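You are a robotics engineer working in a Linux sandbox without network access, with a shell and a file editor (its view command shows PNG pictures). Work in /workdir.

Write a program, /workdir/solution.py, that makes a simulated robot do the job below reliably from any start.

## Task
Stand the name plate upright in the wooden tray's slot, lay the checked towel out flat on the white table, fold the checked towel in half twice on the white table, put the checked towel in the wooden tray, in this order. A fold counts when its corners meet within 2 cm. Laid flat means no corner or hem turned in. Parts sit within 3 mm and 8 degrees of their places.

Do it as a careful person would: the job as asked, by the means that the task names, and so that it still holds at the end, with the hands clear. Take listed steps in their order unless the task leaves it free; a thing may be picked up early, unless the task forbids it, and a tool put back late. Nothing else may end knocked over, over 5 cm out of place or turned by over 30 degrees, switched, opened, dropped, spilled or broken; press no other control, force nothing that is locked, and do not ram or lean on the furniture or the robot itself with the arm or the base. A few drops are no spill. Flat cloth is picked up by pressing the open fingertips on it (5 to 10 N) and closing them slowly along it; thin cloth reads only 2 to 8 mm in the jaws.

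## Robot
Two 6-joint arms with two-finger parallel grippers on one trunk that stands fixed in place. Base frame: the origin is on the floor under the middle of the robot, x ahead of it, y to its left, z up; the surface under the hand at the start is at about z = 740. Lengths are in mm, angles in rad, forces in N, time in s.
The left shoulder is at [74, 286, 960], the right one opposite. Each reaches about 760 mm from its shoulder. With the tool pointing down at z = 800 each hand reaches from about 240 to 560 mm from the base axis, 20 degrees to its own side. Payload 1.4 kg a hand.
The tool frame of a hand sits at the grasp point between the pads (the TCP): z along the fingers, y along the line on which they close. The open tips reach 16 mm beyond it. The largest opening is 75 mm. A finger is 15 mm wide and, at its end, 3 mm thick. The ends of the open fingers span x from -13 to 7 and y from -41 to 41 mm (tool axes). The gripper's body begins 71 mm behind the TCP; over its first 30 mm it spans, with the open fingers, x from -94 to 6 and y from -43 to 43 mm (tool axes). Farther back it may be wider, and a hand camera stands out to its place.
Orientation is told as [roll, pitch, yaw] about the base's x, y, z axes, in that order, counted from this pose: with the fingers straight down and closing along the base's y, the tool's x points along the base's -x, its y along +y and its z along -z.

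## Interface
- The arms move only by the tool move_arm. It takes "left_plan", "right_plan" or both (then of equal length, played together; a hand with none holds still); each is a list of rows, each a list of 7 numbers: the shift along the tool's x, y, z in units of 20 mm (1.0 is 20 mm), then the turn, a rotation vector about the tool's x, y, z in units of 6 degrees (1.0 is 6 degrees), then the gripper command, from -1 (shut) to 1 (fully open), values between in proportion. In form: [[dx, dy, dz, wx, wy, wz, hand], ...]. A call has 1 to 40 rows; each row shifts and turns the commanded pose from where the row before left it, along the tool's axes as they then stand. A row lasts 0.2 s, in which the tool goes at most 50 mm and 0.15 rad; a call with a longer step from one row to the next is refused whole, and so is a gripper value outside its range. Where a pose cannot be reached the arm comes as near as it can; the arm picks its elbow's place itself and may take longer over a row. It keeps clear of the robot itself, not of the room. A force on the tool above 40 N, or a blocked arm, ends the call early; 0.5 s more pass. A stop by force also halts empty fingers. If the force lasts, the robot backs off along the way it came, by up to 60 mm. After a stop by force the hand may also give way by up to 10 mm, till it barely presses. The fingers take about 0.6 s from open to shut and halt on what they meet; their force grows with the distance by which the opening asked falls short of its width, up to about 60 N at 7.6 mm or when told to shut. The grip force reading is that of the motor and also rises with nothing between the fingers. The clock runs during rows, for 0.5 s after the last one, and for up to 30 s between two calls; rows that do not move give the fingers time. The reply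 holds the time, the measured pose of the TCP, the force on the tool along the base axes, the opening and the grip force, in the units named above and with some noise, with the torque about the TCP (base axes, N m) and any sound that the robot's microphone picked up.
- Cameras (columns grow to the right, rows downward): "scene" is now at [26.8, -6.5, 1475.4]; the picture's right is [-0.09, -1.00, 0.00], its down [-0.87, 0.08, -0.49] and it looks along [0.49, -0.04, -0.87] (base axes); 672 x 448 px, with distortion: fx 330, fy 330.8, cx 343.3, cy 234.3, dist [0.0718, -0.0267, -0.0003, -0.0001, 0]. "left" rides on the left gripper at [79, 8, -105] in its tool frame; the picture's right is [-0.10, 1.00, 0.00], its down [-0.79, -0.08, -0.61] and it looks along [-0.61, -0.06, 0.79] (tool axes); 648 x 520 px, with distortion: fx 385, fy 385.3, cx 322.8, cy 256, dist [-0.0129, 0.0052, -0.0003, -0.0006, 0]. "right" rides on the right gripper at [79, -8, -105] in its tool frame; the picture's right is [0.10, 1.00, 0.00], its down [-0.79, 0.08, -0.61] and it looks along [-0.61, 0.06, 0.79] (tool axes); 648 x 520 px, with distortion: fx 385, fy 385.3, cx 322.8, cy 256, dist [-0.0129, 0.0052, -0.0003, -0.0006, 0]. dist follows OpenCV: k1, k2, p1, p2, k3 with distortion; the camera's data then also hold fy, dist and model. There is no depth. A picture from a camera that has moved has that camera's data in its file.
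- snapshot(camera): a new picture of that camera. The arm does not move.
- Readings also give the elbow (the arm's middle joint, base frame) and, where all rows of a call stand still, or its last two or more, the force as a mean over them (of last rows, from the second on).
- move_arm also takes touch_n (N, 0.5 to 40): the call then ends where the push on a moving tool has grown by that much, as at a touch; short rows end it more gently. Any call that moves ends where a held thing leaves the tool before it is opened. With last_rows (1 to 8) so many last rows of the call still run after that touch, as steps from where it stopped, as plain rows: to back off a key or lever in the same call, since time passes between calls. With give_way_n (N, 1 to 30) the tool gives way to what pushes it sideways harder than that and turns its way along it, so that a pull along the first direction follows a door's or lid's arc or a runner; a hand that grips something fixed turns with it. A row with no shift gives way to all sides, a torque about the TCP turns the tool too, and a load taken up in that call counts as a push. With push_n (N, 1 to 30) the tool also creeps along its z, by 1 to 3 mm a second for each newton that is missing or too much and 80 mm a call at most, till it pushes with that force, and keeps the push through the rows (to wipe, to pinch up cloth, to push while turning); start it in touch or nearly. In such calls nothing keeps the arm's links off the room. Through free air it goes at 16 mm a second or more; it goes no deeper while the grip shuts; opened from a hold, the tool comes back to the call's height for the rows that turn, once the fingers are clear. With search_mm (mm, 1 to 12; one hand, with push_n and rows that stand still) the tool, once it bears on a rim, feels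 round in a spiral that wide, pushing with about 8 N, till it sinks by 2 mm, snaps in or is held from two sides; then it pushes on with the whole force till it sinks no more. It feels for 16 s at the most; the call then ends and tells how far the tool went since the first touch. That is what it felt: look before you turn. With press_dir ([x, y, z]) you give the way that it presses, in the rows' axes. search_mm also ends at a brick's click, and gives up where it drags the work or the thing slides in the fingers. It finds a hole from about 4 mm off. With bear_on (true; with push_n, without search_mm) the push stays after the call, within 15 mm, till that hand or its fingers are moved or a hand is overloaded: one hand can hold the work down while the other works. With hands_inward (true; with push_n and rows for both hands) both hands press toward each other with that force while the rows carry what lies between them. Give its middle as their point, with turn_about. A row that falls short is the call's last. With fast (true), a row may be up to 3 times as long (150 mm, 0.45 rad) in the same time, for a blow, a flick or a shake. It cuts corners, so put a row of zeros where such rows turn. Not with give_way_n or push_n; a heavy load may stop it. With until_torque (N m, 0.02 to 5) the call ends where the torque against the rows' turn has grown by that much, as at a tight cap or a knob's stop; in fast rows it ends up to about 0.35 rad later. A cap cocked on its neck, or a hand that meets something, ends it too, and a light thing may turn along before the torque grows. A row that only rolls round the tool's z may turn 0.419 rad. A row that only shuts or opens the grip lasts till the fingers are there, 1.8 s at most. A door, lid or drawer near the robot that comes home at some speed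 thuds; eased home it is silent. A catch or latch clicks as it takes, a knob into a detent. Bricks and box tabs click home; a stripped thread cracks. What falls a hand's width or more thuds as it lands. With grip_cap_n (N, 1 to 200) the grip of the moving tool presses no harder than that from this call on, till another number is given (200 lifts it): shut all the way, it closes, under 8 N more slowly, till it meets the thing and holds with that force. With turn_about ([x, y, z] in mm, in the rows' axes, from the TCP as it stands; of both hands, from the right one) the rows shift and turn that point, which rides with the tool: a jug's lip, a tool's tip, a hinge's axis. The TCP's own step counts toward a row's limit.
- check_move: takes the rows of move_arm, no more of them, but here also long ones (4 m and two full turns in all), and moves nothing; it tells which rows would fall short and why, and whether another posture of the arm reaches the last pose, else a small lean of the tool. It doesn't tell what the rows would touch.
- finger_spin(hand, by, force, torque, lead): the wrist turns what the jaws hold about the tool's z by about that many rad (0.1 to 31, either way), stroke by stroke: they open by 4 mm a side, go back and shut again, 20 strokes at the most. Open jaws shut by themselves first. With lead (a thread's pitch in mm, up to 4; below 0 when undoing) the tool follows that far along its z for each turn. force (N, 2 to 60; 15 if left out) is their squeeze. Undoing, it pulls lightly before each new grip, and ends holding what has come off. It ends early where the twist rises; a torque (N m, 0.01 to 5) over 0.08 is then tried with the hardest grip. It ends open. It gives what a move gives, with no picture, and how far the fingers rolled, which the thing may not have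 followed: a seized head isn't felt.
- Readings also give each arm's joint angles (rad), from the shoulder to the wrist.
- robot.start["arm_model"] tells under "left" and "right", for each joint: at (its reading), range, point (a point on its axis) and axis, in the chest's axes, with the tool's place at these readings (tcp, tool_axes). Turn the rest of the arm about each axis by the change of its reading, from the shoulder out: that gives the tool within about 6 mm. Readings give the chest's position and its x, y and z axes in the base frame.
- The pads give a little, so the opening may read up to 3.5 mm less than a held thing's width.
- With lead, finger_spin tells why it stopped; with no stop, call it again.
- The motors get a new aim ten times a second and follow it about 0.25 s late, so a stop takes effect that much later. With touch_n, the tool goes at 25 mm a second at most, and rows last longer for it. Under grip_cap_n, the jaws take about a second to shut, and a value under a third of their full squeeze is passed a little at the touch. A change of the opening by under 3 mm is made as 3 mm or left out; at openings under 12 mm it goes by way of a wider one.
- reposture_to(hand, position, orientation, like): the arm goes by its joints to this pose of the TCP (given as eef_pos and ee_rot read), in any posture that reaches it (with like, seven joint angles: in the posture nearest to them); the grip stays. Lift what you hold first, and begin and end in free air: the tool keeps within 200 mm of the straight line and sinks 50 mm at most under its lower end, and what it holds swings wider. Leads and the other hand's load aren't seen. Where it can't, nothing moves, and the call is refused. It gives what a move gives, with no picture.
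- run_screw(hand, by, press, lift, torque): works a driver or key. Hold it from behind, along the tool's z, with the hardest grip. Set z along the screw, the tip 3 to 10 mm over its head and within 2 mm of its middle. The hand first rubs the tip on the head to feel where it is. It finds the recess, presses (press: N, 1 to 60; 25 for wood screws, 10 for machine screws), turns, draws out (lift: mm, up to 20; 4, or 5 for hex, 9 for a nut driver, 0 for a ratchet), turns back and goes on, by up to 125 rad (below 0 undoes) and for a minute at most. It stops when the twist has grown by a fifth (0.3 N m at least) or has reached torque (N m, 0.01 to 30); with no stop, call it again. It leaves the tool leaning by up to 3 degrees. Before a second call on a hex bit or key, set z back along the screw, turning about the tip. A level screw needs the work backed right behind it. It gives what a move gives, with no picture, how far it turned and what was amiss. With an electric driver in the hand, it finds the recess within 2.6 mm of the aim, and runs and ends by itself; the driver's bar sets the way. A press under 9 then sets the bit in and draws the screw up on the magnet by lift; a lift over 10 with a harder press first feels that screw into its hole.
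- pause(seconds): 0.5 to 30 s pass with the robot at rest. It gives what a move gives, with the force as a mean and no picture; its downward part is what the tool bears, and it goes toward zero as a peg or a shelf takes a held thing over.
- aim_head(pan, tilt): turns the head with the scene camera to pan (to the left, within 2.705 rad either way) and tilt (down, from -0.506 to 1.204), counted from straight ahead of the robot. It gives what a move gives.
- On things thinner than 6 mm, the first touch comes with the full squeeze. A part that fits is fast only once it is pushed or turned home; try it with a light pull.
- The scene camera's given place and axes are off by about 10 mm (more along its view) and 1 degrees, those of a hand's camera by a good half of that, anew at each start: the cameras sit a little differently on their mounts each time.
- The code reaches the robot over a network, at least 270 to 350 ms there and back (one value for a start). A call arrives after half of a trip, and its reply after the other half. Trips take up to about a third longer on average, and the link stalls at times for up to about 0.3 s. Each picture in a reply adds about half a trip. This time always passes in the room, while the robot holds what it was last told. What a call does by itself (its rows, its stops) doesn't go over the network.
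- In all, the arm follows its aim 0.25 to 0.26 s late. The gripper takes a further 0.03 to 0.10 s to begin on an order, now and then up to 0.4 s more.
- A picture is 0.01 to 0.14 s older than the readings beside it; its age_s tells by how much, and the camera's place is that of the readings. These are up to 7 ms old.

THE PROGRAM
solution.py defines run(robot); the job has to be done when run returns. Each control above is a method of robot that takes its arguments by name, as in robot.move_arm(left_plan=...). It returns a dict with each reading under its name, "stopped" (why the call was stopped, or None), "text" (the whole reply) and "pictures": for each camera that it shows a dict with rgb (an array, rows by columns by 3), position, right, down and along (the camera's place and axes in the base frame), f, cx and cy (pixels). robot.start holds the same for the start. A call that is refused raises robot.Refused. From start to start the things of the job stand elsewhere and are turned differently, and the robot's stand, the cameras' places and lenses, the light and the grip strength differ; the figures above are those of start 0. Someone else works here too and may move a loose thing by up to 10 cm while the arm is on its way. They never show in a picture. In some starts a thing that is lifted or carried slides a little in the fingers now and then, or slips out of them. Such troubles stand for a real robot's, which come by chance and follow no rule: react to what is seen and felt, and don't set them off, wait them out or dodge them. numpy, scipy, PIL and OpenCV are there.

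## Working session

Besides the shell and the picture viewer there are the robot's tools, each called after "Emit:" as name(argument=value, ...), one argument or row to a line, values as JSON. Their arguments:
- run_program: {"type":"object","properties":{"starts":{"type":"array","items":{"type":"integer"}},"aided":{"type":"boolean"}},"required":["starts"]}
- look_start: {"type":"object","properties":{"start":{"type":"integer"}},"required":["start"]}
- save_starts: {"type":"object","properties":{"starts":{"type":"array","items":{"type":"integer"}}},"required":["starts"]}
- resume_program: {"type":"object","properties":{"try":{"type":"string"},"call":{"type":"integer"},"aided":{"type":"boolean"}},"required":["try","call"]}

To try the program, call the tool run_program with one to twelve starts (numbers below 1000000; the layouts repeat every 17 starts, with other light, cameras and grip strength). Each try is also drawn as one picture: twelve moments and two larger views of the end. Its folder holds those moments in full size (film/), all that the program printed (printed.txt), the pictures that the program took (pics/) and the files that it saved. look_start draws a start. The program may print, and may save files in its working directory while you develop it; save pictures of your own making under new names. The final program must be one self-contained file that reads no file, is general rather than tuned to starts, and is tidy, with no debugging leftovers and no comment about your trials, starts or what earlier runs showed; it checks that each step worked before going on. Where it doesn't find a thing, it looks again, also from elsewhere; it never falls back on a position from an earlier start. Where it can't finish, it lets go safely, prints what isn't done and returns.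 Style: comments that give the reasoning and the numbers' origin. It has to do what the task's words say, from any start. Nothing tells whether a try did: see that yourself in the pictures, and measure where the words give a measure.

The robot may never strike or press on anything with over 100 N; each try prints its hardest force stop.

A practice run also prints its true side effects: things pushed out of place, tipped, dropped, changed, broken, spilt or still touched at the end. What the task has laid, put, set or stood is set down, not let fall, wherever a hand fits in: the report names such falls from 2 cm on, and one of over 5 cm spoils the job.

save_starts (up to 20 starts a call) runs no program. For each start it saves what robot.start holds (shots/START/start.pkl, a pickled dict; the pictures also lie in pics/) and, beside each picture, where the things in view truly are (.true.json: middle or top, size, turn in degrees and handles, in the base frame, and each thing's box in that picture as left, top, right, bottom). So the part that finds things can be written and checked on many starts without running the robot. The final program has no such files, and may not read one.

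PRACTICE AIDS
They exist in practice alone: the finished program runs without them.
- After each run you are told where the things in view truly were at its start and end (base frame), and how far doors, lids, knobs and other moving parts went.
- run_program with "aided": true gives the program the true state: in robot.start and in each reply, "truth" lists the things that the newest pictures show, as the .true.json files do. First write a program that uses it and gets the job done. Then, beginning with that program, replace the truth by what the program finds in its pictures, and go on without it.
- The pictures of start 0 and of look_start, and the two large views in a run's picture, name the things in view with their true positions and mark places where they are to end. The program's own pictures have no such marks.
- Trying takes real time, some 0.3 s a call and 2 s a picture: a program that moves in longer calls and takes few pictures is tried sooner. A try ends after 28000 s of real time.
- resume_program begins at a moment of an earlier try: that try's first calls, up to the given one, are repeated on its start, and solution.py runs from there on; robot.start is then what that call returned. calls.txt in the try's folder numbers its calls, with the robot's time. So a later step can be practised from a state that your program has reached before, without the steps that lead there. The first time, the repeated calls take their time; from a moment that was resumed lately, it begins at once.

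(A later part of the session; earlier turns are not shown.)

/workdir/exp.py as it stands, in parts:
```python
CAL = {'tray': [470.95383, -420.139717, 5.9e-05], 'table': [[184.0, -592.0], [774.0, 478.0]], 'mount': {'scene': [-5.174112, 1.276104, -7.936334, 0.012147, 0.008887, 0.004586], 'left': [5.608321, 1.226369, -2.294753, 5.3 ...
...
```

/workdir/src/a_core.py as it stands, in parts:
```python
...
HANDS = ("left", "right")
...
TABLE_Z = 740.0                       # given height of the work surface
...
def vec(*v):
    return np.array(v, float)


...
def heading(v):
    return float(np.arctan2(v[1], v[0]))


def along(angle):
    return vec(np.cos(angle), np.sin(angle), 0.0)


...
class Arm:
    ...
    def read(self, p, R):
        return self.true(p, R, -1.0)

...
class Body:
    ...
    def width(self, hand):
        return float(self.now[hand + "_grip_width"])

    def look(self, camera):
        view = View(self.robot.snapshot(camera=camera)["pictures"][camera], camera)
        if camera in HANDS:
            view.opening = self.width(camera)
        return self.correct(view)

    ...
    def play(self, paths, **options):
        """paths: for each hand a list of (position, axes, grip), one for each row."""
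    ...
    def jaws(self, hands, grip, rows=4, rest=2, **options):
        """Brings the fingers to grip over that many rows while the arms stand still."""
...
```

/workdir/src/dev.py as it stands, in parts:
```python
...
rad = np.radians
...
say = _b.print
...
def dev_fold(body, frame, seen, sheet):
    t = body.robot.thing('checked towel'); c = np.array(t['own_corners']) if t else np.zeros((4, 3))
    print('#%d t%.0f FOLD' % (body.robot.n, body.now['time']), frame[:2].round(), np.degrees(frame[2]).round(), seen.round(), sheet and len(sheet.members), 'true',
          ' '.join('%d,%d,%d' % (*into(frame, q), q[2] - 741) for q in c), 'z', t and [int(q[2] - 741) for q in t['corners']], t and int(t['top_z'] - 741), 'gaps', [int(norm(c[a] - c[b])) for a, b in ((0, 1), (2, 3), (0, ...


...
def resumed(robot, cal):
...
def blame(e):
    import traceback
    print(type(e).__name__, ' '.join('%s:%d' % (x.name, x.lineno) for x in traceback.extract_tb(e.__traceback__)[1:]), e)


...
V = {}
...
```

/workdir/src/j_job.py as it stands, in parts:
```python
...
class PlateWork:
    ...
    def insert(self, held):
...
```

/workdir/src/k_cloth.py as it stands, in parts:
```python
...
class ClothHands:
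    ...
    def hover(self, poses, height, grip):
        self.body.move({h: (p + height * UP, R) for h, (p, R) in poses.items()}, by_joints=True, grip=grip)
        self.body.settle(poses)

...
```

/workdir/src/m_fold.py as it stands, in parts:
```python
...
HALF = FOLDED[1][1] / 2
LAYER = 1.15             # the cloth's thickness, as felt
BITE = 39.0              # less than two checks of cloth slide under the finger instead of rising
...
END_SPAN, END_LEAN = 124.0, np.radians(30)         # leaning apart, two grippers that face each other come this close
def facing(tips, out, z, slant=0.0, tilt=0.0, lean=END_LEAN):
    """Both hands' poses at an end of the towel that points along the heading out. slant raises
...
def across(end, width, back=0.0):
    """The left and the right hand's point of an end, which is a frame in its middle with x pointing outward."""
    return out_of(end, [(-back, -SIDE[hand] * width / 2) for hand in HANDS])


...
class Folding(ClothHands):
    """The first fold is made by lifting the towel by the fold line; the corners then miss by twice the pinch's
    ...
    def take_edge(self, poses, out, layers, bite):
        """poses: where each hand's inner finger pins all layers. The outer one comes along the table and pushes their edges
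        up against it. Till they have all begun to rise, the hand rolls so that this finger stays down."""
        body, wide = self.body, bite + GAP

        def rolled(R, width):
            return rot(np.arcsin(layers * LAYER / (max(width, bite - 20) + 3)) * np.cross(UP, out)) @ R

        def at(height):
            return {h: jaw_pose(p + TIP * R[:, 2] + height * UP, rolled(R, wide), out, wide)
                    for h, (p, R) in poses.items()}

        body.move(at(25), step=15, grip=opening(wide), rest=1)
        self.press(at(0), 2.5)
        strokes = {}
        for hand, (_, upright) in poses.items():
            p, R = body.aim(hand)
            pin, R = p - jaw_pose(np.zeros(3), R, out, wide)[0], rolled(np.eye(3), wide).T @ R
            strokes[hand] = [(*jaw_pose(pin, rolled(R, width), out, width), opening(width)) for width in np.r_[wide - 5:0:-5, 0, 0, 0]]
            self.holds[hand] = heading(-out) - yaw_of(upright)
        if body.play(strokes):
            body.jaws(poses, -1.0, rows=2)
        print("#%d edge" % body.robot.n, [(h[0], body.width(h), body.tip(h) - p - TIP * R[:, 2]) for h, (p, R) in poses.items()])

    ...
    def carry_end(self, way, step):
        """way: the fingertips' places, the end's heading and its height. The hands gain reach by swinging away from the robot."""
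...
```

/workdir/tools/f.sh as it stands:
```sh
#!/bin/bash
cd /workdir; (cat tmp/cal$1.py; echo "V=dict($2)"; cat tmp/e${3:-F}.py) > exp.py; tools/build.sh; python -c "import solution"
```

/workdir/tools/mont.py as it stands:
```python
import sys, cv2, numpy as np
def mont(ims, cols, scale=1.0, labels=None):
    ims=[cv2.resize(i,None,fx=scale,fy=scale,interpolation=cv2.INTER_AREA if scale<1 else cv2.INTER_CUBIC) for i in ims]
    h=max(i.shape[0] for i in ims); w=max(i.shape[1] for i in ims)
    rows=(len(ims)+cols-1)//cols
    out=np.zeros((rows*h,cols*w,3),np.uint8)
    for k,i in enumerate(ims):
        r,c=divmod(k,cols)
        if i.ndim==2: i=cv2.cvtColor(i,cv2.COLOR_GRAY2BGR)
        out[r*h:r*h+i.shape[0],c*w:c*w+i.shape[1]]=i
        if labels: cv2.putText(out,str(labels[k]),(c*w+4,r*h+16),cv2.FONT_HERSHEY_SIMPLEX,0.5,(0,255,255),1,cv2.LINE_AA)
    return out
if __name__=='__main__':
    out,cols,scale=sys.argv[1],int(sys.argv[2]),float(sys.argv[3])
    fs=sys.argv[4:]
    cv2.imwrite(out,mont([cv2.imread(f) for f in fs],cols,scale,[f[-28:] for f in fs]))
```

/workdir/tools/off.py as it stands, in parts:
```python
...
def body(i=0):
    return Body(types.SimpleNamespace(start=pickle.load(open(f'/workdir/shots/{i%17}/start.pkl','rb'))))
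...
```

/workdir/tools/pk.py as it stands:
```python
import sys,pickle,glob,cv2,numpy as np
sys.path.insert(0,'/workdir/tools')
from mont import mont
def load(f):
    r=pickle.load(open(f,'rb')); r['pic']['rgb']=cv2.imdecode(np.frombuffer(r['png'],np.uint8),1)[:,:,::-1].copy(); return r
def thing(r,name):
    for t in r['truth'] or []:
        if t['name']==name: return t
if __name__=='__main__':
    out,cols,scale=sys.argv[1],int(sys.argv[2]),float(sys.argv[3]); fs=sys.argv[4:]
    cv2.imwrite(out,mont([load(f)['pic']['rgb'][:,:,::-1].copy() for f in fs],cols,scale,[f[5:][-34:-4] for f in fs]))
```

View /workdir/tmp/a.png

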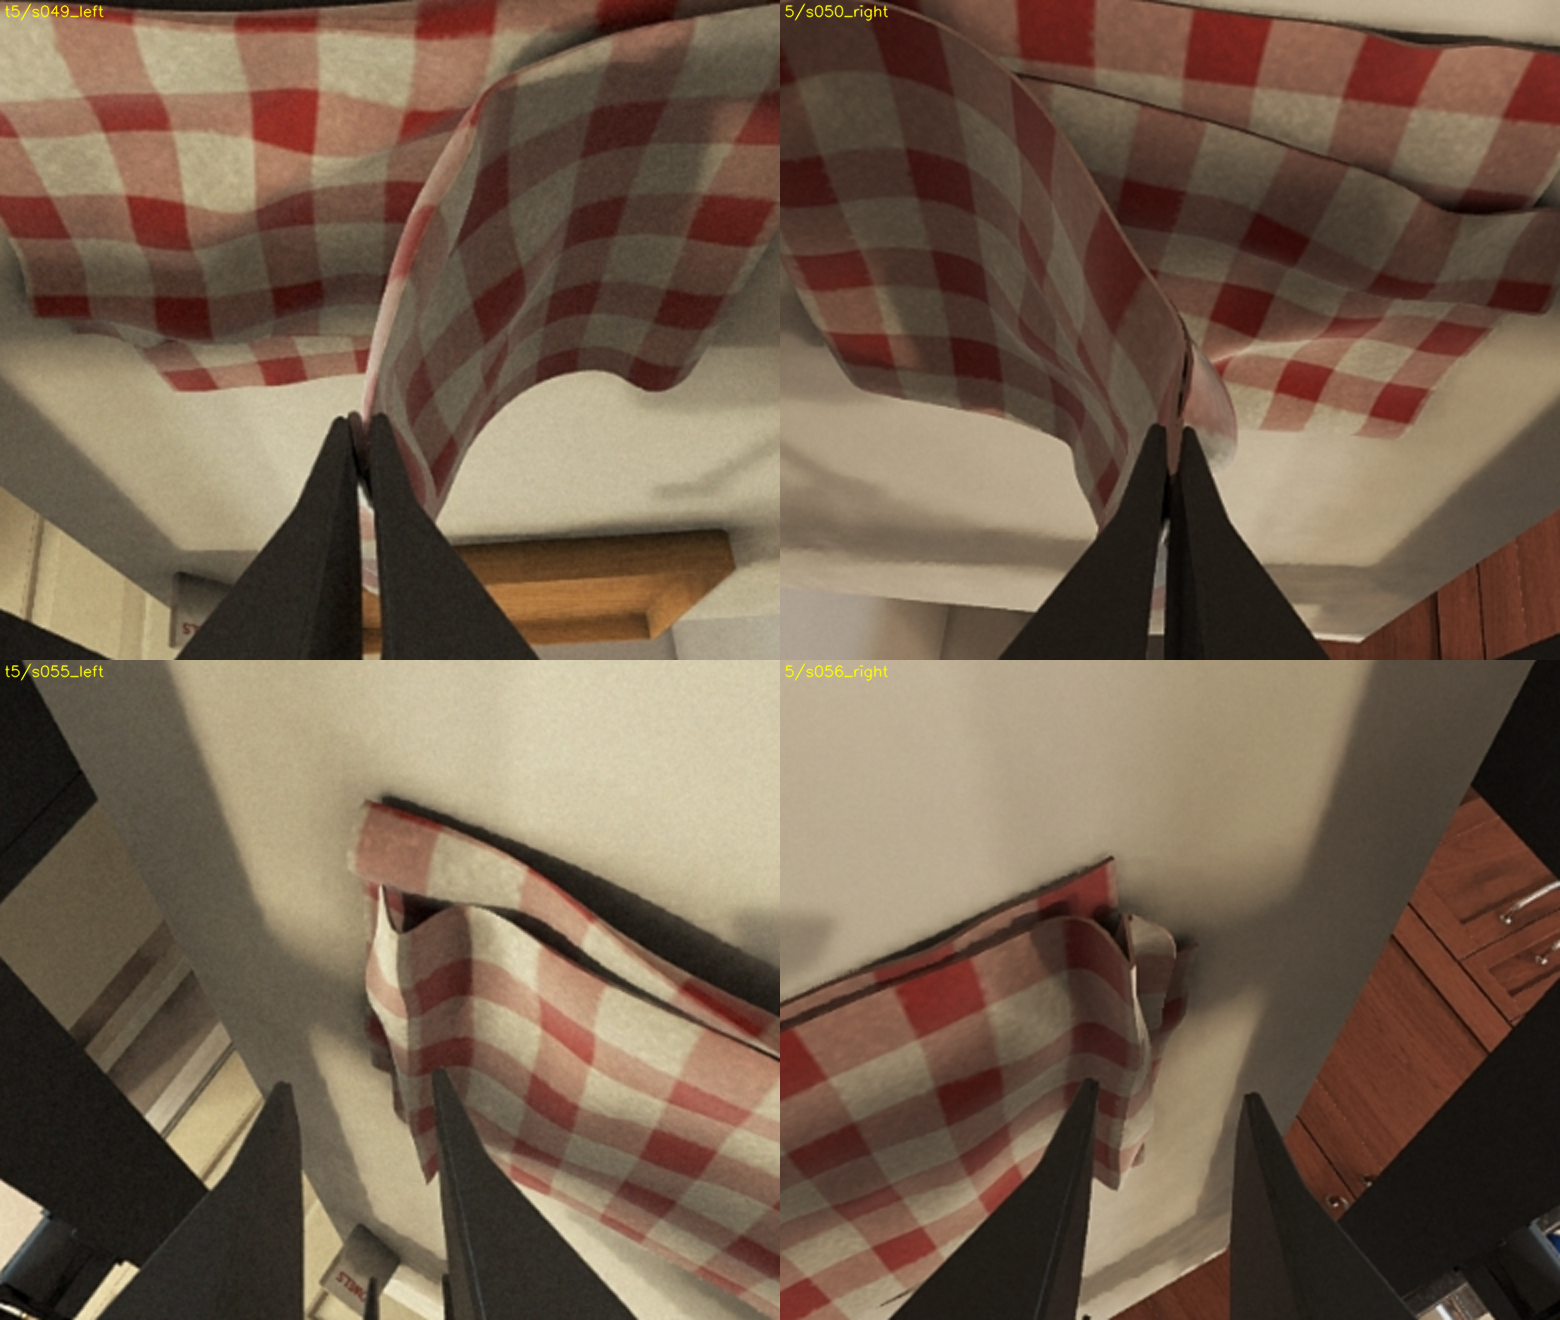

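```bash
cd /workdir && cat > tmp/eH.py <<'E'
def run(robot):
    r,s=resumed(robot,CAL); f=Folding(s); b=s.body
    try:
        end=vec(332,-6,rad(-142)); holds=np.array([(282.4,55.4),(382.,-68.3)]); holds=holds+across(end,END_SPAN-2*HALF)-end[:2]
        holds=holds+V.get('lat',0)*along(end[2]-np.pi/2)[:2]
        f.hover(facing(across(end, 195, 15), end[2], TABLE_Z + 60, lean=np.radians(17)), 0, 1.0)
        out, stack = along(end[2]), TABLE_Z + 2 * LAYER + 3; bite=V.get('bite',BITE)
        tips = holds - bite * out[:2]
        f.take_edge(facing(tips, end[2], stack), out, 2, bite)
        for h in HANDS: b.look(h)
        dev_fold(b,end,vec(0,0),None)
        for z,back in ((20,0),(70,20)):
            f.carry_end([(tips-back*out[:2], end[2], stack + z)], 12); b.look('right'); dev_fold(b,end,vec(0,0),None)
        sq=-np.pi
        f.carry_end([(across(vec(x,0,sq),END_SPAN),sq,z) for x,z in ((430,950),(400,1190))],25)
        r.pause(seconds=1); b.look('right'); dev_fold(b,vec(0,0,0),vec(0,0),None)
    except Exception as e: blame(e); say('not done', repr(e))
    say(V,''.join(l for l in open('log.txt') if 'offset' not in l)[-4500:])
E
python - <<'E'
p='/workdir/src/m_fold.py'; s=open(p).read()
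s=s.replace('''        if body.play(strokes):
            body.jaws(poses, -1.0, rows=2)
''','''        if V.get('watch'):
            for a, b in ((0, 3), (3, 5), (5, 7)):
                body.play({h: way[a:b] for h, way in strokes.items()}); body.look('right'); dev_fold(body, np.r_[poses['right'][0][:2], heading(out)], vec(body.width('left'), body.width('right')), None)
            strokes = {h: way[7:] for h, way in strokes.items()}
        if body.play(strokes):
            body.jaws(poses, -1.0, rows=2)
''')
open(p,'w').write(s)
E
tools/f.sh 57_5 "watch=1" H
```

```text
(no output)
```

Emit:
resume_program(
  try="109_start5",
  call=155,
  aided=true,
)

```text
start 5: the program ran to its end; ended at 382 s after 23 calls; force stops 0; side effects: linen towel is still touched; picture: runs/110_start5/film.png
truly, at the start (base frame, mm): name plate middle [238.0, -357.0, 768.0], turned -58.0 degrees; checked towel middle [447.0, 238.0, 759.0], its own corners [[408.0, 245.0, 741.0], [339.0, 164.0, 770.0], [445.0, 144.0, 741.0], [608.0, 287.0, 741.0]], 30% lying open; white table top [480.0, -55.0, 740.0], turned -90.0 degrees; linen tray top [470.0, -420.0, 746.0], turned -90.0 degrees; wooden tray middle [461.0, -420.0, 755.0], turned -90.0 degrees
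truly, at the end (base frame, mm): name plate middle [238.0, -357.0, 768.0], turned -58.0 degrees; checked towel middle [404.0, -1.0, 995.0], its own corners [[393.0, -73.0, 1189.0], [395.0, -66.0, 1186.0], [392.0, -49.0, 767.0], [432.0, -73.0, 786.0]], 5% lying open; white table top [480.0, -55.0, 740.0], turned -90.0 degrees; linen tray top [470.0, -420.0, 746.0], turned -90.0 degrees
{'watch': 1}    miss [-2.3 -2.7]
   miss [-1.6 -0.7]
   level l 0.34
   level r -0.18
   level l 0.06
   level r -0.11
   level r -0.05
#9 t364 FOLD [407. -38.] -142.0 [34. 35.] None true 36,5,1 37,4,0 -395,-20,0 -391,-18,4 z [9, 0, 1, 0] 14 gaps [1, 6, 428, 433, 433, 428]
#11 t366 FOLD [407. -38.] -142.0 [25. 25.] None true 26,6,3 27,3,0 -395,-20,0 -391,-18,4 z [9, 0, 3, 0] 14 gaps [4, 6, 418, 423, 423, 418]
#13 t368 FOLD [407. -38.] -142.0 [15. 14.] None true 13,3,3 13,-3,0 -395,-20,0 -391,-18,4 z [9, 0, 0, 0] 17 gaps [7, 6, 405, 409, 410, 404]
#14 edge [('l', 4.3, array([-2.2, -0.8, -1.1])), ('r', 5.1, array([-0.4,  2.6,  0.4]))]
#16 t370 FOLD [332.  -6.] -142.0 [0. 0.] None true -35,74,4 -36,67,1 -435,51,0 -431,52,4 z [9, -1, 0, 0] 20 gaps [7, 6, 396, 400, 401, 395]
   w [4.3, 3.1]
#18 t373 FOLD [332.  -6.] -142.0 [0. 0.] None true -37,75,25 -37,68,22 -435,51,0 -431,52,4 z [9, 18, 21, 0] 40 gaps [7, 6, 394, 399, 399, 394]
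   w [4.3, 3.1]
#20 t375 FOLD [332.  -6.] -142.0 [0. 0.] None true -57,76,72 -57,69,69 -435,51,0 -431,52,4 z [8, 67, 68, 0] 87 gaps [7, 6, 380, 385, 385, 380]
   w [3.9, 3.1]
#23 t380 FOLD [0. 0.] 0.0 [0. 0.] None true 393,-73,448 395,-66,445 394,-50,26 435,-73,46 z [454, 458, 46, 40] 460 gaps [7, 51, 404, 419, 422, 401]
```

```bash
cd /workdir; cat > tools/tipcrop.py <<'E'
import sys; sys.path.insert(0,'/workdir/tools')
from pk import *
fs=[f for f in sys.argv[2:] if 'scene' not in f]
cv2.imwrite('/workdir/tmp/a.png',mont([load(f)['pic']['rgb'][60:320,190:470,::-1].copy() for f in fs],int(sys.argv[1]),1.5,[f[5:8]+f[-15:-4] for f in fs]))
E
python tools/tipcrop.py 4 runs/110_start5/s*.pkl
```

```text
(no output)
```

View /workdir/tmp/a.png

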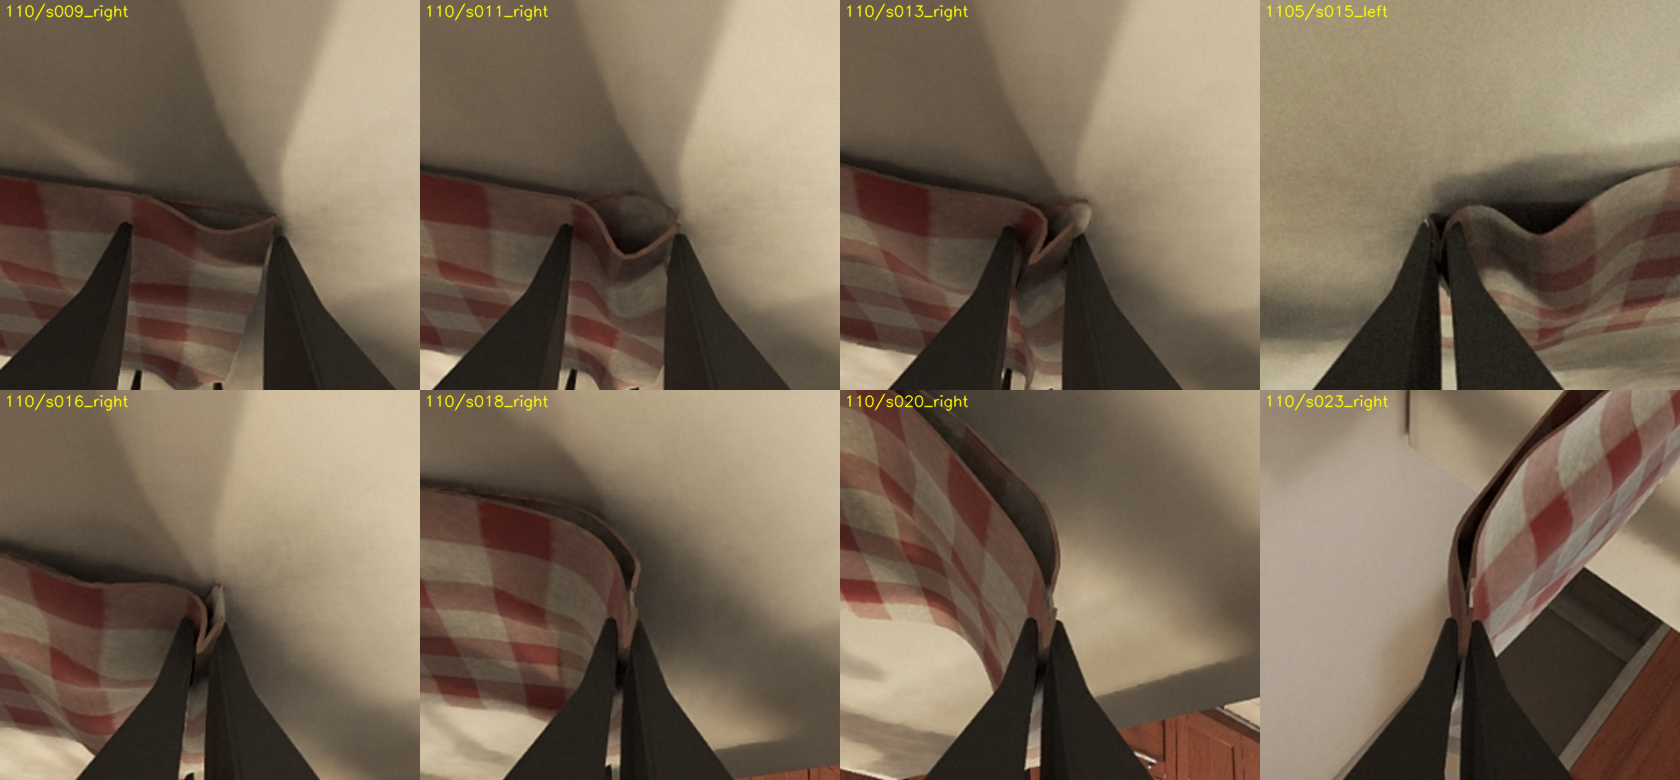

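```bash
cd /workdir && cat src/m_fold.py && cat src/k_cloth.py
```

```text
# ---------------------------------------------------------------- steps 3 and 4: folding, and into the tray

FOLDED = {1: vec(437, 157), 2: vec(222, 164)}      # as measured: each fold's bend takes up a few mm
HALF = FOLDED[1][1] / 2
LAYER = 1.15             # the cloth's thickness, as felt
BITE = 39.0              # less than two checks of cloth slide under the finger instead of rising
GAP = 11.0               # the outer finger comes down this far beyond the hems

END_SPAN, END_LEAN = 124.0, np.radians(30)         # leaning apart, two grippers that face each other come this close


def facing(tips, out, z, slant=0.0, tilt=0.0, lean=END_LEAN):
    """Both hands' poses at an end of the towel that points along the heading out. slant raises
    the left hand and lowers the right one; tilt swings the fingertips outward."""
    middle, turn, poses = at_height(tips.mean(0), z), rot(-slant * along(out)), {}
    for hand, tip in zip(HANDS, tips):
        R = turn @ rot(tilt * along(out - np.pi / 2)) @ tool_down(out + SIDE[hand] * np.pi / 2, lean)
        poses[hand] = middle + turn @ (at_height(tip, z) - middle) - TIP * R[:, 2], R
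    return poses


def across(end, width, back=0.0):
    """The left and the right hand's point of an end, which is a frame in its middle with x pointing outward."""
    return out_of(end, [(-back, -SIDE[hand] * width / 2) for hand in HANDS])


def jaw_pose(tip, R, out, width):
    """The pose in which the inner one of two fingertips, that far apart, is at tip."""
    return tip + width / 2 * R[:, 1] * np.sign(R[:, 1] @ out) - TIP * R[:, 2], R


class Folding(ClothHands):
    """The first fold is made by lifting the towel by the fold line; the corners then miss by twice the pinch's
    error. A pinch doesn't take several layers surely, so from then on the towel is held by its edges."""

    def run(self, folds=0):
        side = SIDE[self.station.near]
        for _ in range(14):
            try:
                if folds == 0:
                    self.fold_along(Flattening(self.station).run(), TOWEL[1] / 2, 1, max(self.room()[0] + 240, 480), -side * 180)
                    folds, toward = 1, side * np.pi / 2
                    continue
                top, frame = self.packet(folds, toward if folds == 1 else 0.0)
                if frame is None:
                    folds = 0
                elif folds == 1:
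                    toward = side * np.radians(140)
                    folds += self.fold_across(top, frame)
                elif self.stow(top, frame):
                    return
            except Lost as lost:
                blame(lost)
                self.put_down()
        raise Trouble("the towel is not folded")

    def packet(self, folds, toward):
        """The view, and the folded towel's frame, with x along its length and as near to that heading as can be;
        None for the frame if the size is wrong."""
        top = self.look()
        sheets = top.sheets()
        if not sheets:
            return top, None
        frame, size = sheets[0].outline()
        if size[0] < size[1]:
            frame, size = frame + (0, 0, np.pi / 2), size[::-1]
        frame[2] = toward + wrap(frame[2] - toward, np.pi)
        dev_fold(self.body, frame, size, sheets[0])
        return top, frame if (np.abs(size - FOLDED[folds]) < 22).all() else None

    def slide(self, frame, goal, places, width):
        """Moves the towel from frame to goal under fingertips that press on these places of it. Cloth
        holds better on cloth than on the table, so the layers stay as they are."""
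        body, ways = self.body, {}
        for hand, place in places.items():
            steps = [frame + s * (goal - frame) for s in np.linspace(0, 1, 7)]
            ahead = self.azimuth(hand, out_of(steps[3], place))
            yaw = ahead + wrap(steps[3][2] + np.pi / 2 - ahead, np.pi if len(places) > 1 else 1e-6) - steps[3][2]
            ways[hand] = [body.arm[hand].reach(at_height(out_of(step, place), TABLE_Z + 3), yaw + step[2], 0.0, True, 40) for step in steps]
            if not all(ways[hand]):
                raise OutOfReach
        pressed = {h: [self.pressed(h, *pose, 6) for pose in way] for h, way in ways.items()}
        self.hover({h: way[0] for h, way in ways.items()}, 45, opening(width))
        body.move({h: [(way[0][0] + 12 * UP, way[0][1]), pressed[h][0]] for h, way in ways.items()}, step=9, rest=1)
        if width:                # it takes both fingertips to turn the towel with one hand
            self.level(places)
        body.move({h: [(p, R @ way[0][1].T @ body.aim(h)[1]) for p, R in way] for h, way in pressed.items()}, step=12)
        body.move({h: (way[-1][0] + 60 * UP, way[-1][1]) for h, way in ways.items()}, step=14)

    def sight(self, end, back, slack):
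        """Each hand's camera finds the corner on its side. Returns the end's frame, and where the fingertips hold it."""
        views = {hand: Top(self.body.look(hand), self.station.table, self.station.tray) for hand in HANDS}
        for reach in (slack, 18):
            turns = [wrap(close.grain(point) - end[2], np.pi / 2) for point, close in zip(across(end, 100, 25), views.values())]
            end, corners = end + (0, 0, np.mean(turns)), []
            for hand, close in views.items():
                sides = np.sort(-SIDE[hand] * vec(HALF - 45 - reach / 2, HALF + reach + 8))
                box = close.extent(end, (-back, sides[0]), (reach + 8, sides[1]))
                if box is None:
                    raise Lost
                corners.append(vec(box[1, 0], box[int(SIDE[hand] < 0), 1]))
            shift, run, corners = np.mean(corners, 0), corners[1] - corners[0], out_of(end, corners)
            print("   end", shift, run, np.degrees(turns), *corners)
            if np.abs(shift).max() > reach + 4 or abs(run[0]) > 25 or abs(run[1] - 2 * HALF) > 25:
                raise Lost
            end = np.r_[corners.mean(0), end[2]]
        dev_fold(self.body, end, run, None)
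        return end, corners + across(end, END_SPAN - 2 * HALF) - end[:2]

    def take_edge(self, poses, out, layers, bite):
        """poses: where each hand's inner finger pins all layers. The outer one comes along the table and pushes their edges
        up against it. Till they have all begun to rise, the hand rolls so that this finger stays down."""
        body, wide = self.body, bite + GAP

        def rolled(R, width):
            return rot(np.arcsin(layers * LAYER / (max(width, bite - 20) + 3)) * np.cross(UP, out)) @ R

        def at(height):
            return {h: jaw_pose(p + TIP * R[:, 2] + height * UP, rolled(R, wide), out, wide)
                    for h, (p, R) in poses.items()}

        body.move(at(25), step=15, grip=opening(wide), rest=1)
        self.press(at(0), 2.5)
        strokes = {}
        for hand, (_, upright) in poses.items():
            p, R = body.aim(hand)
            pin, R = p - jaw_pose(np.zeros(3), R, out, wide)[0], rolled(np.eye(3), wide).T @ R
            strokes[hand] = [(*jaw_pose(pin, rolled(R, width), out, width), opening(width)) for width in np.r_[wide - 5:0:-5, 0, 0, 0]]
            self.holds[hand] = heading(-out) - yaw_of(upright)
        if V.get('watch'):
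            for a, b in ((0, 3), (3, 5), (5, 7)):
                body.play({h: way[a:b] for h, way in strokes.items()}); body.look('right'); dev_fold(body, np.r_[poses['right'][0][:2], heading(out)], vec(body.width('left'), body.width('right')), None)
            strokes = {h: way[7:] for h, way in strokes.items()}
        if body.play(strokes):
            body.jaws(poses, -1.0, rows=2)
        print("#%d edge" % body.robot.n, [(h[0], body.width(h), body.tip(h) - p - TIP * R[:, 2]) for h, (p, R) in poses.items()])

    def lay_edge(self, poses, out):
        """Lets go at these poses. Only the outer finger moves, and the cloth springs after it."""
        body = self.body
        body.move(poses, step=10, rest=1)
        tips = {hand: body.tip(hand) for hand in poses}
        body.play({h: [(*jaw_pose(p + TIP * R[:, 2], R, out, width), opening(width + body.width(h))) for width in (0, 5, 10, 15, 20, 24, 24)]
                   for h, (p, R) in poses.items()})
        self.holds.clear()
        body.move({h: (body.aim(h)[0] - 45 * R[:, 2] + 15 * UP, R) for h, (_, R) in poses.items()}, step=12)
        print("   laid", [(tips[h] - p - TIP * R[:, 2]) for h, (p, R) in poses.items()])
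        return tips

    def pat(self, points, ridge, z):
        """Presses the ridges that the grips have left, with the fingertips in line with them."""
        poses = {hand: self.pinch_pose(hand, Spot(point, ridge, self.azimuth(hand, point)), 30) for hand, point in points.items()}
        ways = {h: [(p + (z - TABLE_Z + height) * UP, R) for height in (45, 20, -12, -12, 45)] for h, (p, R) in poses.items()}
        self.body.move({hand: way[0] for hand, way in ways.items()}, by_joints=True, grip=opening(V.get('pw', 36)))
        self.body.move({hand: way[1:] for hand, way in ways.items()}, step=10)

    def carry_end(self, way, step):
        """way: the fingertips' places, the end's heading and its height. The hands gain reach by swinging away from the robot."""
        body, goals = self.body, []
        for place in way:
            options = (facing(*place, tilt=-tilt) for tilt in np.radians(np.arange(0, 80, 5)))
            goals.append(next((poses for poses in options if all(body.arm[h].fits(*poses[h]) for h in HANDS)), None))
        if None in goals or body.move({h: [poses[h] for poses in goals] for h in HANDS}, step=step):
            raise Lost("carry_end %s" % (None in goals))
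        print("   w", [body.width(hand) for hand in HANDS])
        if min(body.width(hand) for hand in HANDS) < 0.5:
            raise Lost

    def turn_end(self, frame):
        """Brings an end of the towel, once folded, to where both hands reach it. Returns its frame if it is there already."""
        side = SIDE[self.station.near]
        end = np.r_[out_of(frame, (FOLDED[1][0] / 2, 0)), frame[2]]
        goal = vec(max(self.room()[0] + 105, 325), side * 10, side * np.radians(145))
        if abs(wrap(end[2] - goal[2])) < 0.25 and norm(end[:2] - goal[:2]) < 45:
            return end
        self.slide(end, goal, {self.station.near: (-55, 0), OTHER[self.station.near]: (-265, 0)}, 0)

    def first_fold(self, sheet):
        """The hands lift the towel by its middle line. An old crease can draw a pleat a row aside, which would put the corners
        35 mm apart. So each hand counts the stripes on both flanks, and tries again farther in if they are uneven."""
        body, inset = self.body, V.get('inset1', 31)
        spots = line_spots(sheet, TOWEL[1] / 2, inset)
        inked = np.diff(sheet.pattern(vec((10, TOWEL[1] / 2 - 10), (10, TOWEL[1] / 2 + 10))))[0] * CHECK / 2

        def middle(close, spot, gathered):
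            """How far the middle line lies from the spot, when that much cloth is drawn in from each side."""
            frame, sides = np.r_[spot.point, spot.closing], np.sort(np.sin(spot.inward - spot.closing) * vec(-10, 50))
            flanks = [close.stripe(frame, (x - 40, sides[0]), (x + 40, sides[1])) - inked + np.sign(x) * gathered
                      for x in (-40 - 1.75 * gathered, 40 + 1.75 * gathered)]
            print("   flanks", wrap(np.array(flanks), 40))
            return np.angle(np.exp(1j * np.pi * np.array(flanks) / CHECK).sum()) * CHECK / np.pi

        shifts, views = self.match(spots, sheet.top)
        spots, errors = {hand: shifted(spot, shifts[hand]) for hand, spot in spots.items()}, dict.fromkeys(HANDS, 0.0)
        for move in (18, 18, -54, 0):
            spots = {h: shifted(spot, (middle(views[h], spot, 3) + 0.25 * errors[h]) * along(spot.closing)[:2]) for h, spot in spots.items()}
            self.pinch(spots, 2.5)
            spots = {hand: spot._replace(point=body.tip(hand)[:2]) for hand, spot in spots.items()}
            errors = {h: middle(Top(body.look(h), self.station.table, self.station.tray), spot, 20) for h, spot in spots.items()}
            print("   errors", errors)
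            spots = {h: shifted(spot, move * along(spot.inward)[:2]) for h, spot in spots.items() if abs(errors[h]) > V.get('even', 6)}
            if not spots or not move:
                break
            self.let_go(list(spots))
            views = self.peer(spots, 30)
        span = norm(body.tip("left") - body.tip("right")) + 12
        self.lay_doubled(TOWEL[1] / 2, span, V.get('way', -1), V.get('end', max(self.room()[0] + 60, 340)), -SIDE[self.station.near] * V.get('aside', 150))

    def second_fold(self, end):
        """Both hands hang the towel by one end and lay it down in a U, so that the held end lands the way it lay."""
        body, near, far_hand = self.body, self.room()[0], OTHER[self.station.near]
        self.hover(facing(across(end, 195, 15), end[2], TABLE_Z + 60, lean=np.radians(17)), 0, 1.0)
        end, holds = self.sight(end, 70, 30)
        out, stack = along(end[2]), TABLE_Z + 2 * LAYER + 3      # a leaning fingertip touches with its edge
        tips = holds - BITE * out[:2]
        self.take_edge(facing(tips, end[2], stack), out, 2, BITE)
        self.lay_in_u(end, tips)

    def lay_in_u(self, end, tips):
        body, near, far_hand = self.body, self.room()[0], OTHER[self.station.near]
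        out, stack = along(end[2]), TABLE_Z + 2 * LAYER + 3
        self.carry_end([(tips, end[2], stack + 20), (tips - 20 * out[:2], end[2], stack + 70)], 12)
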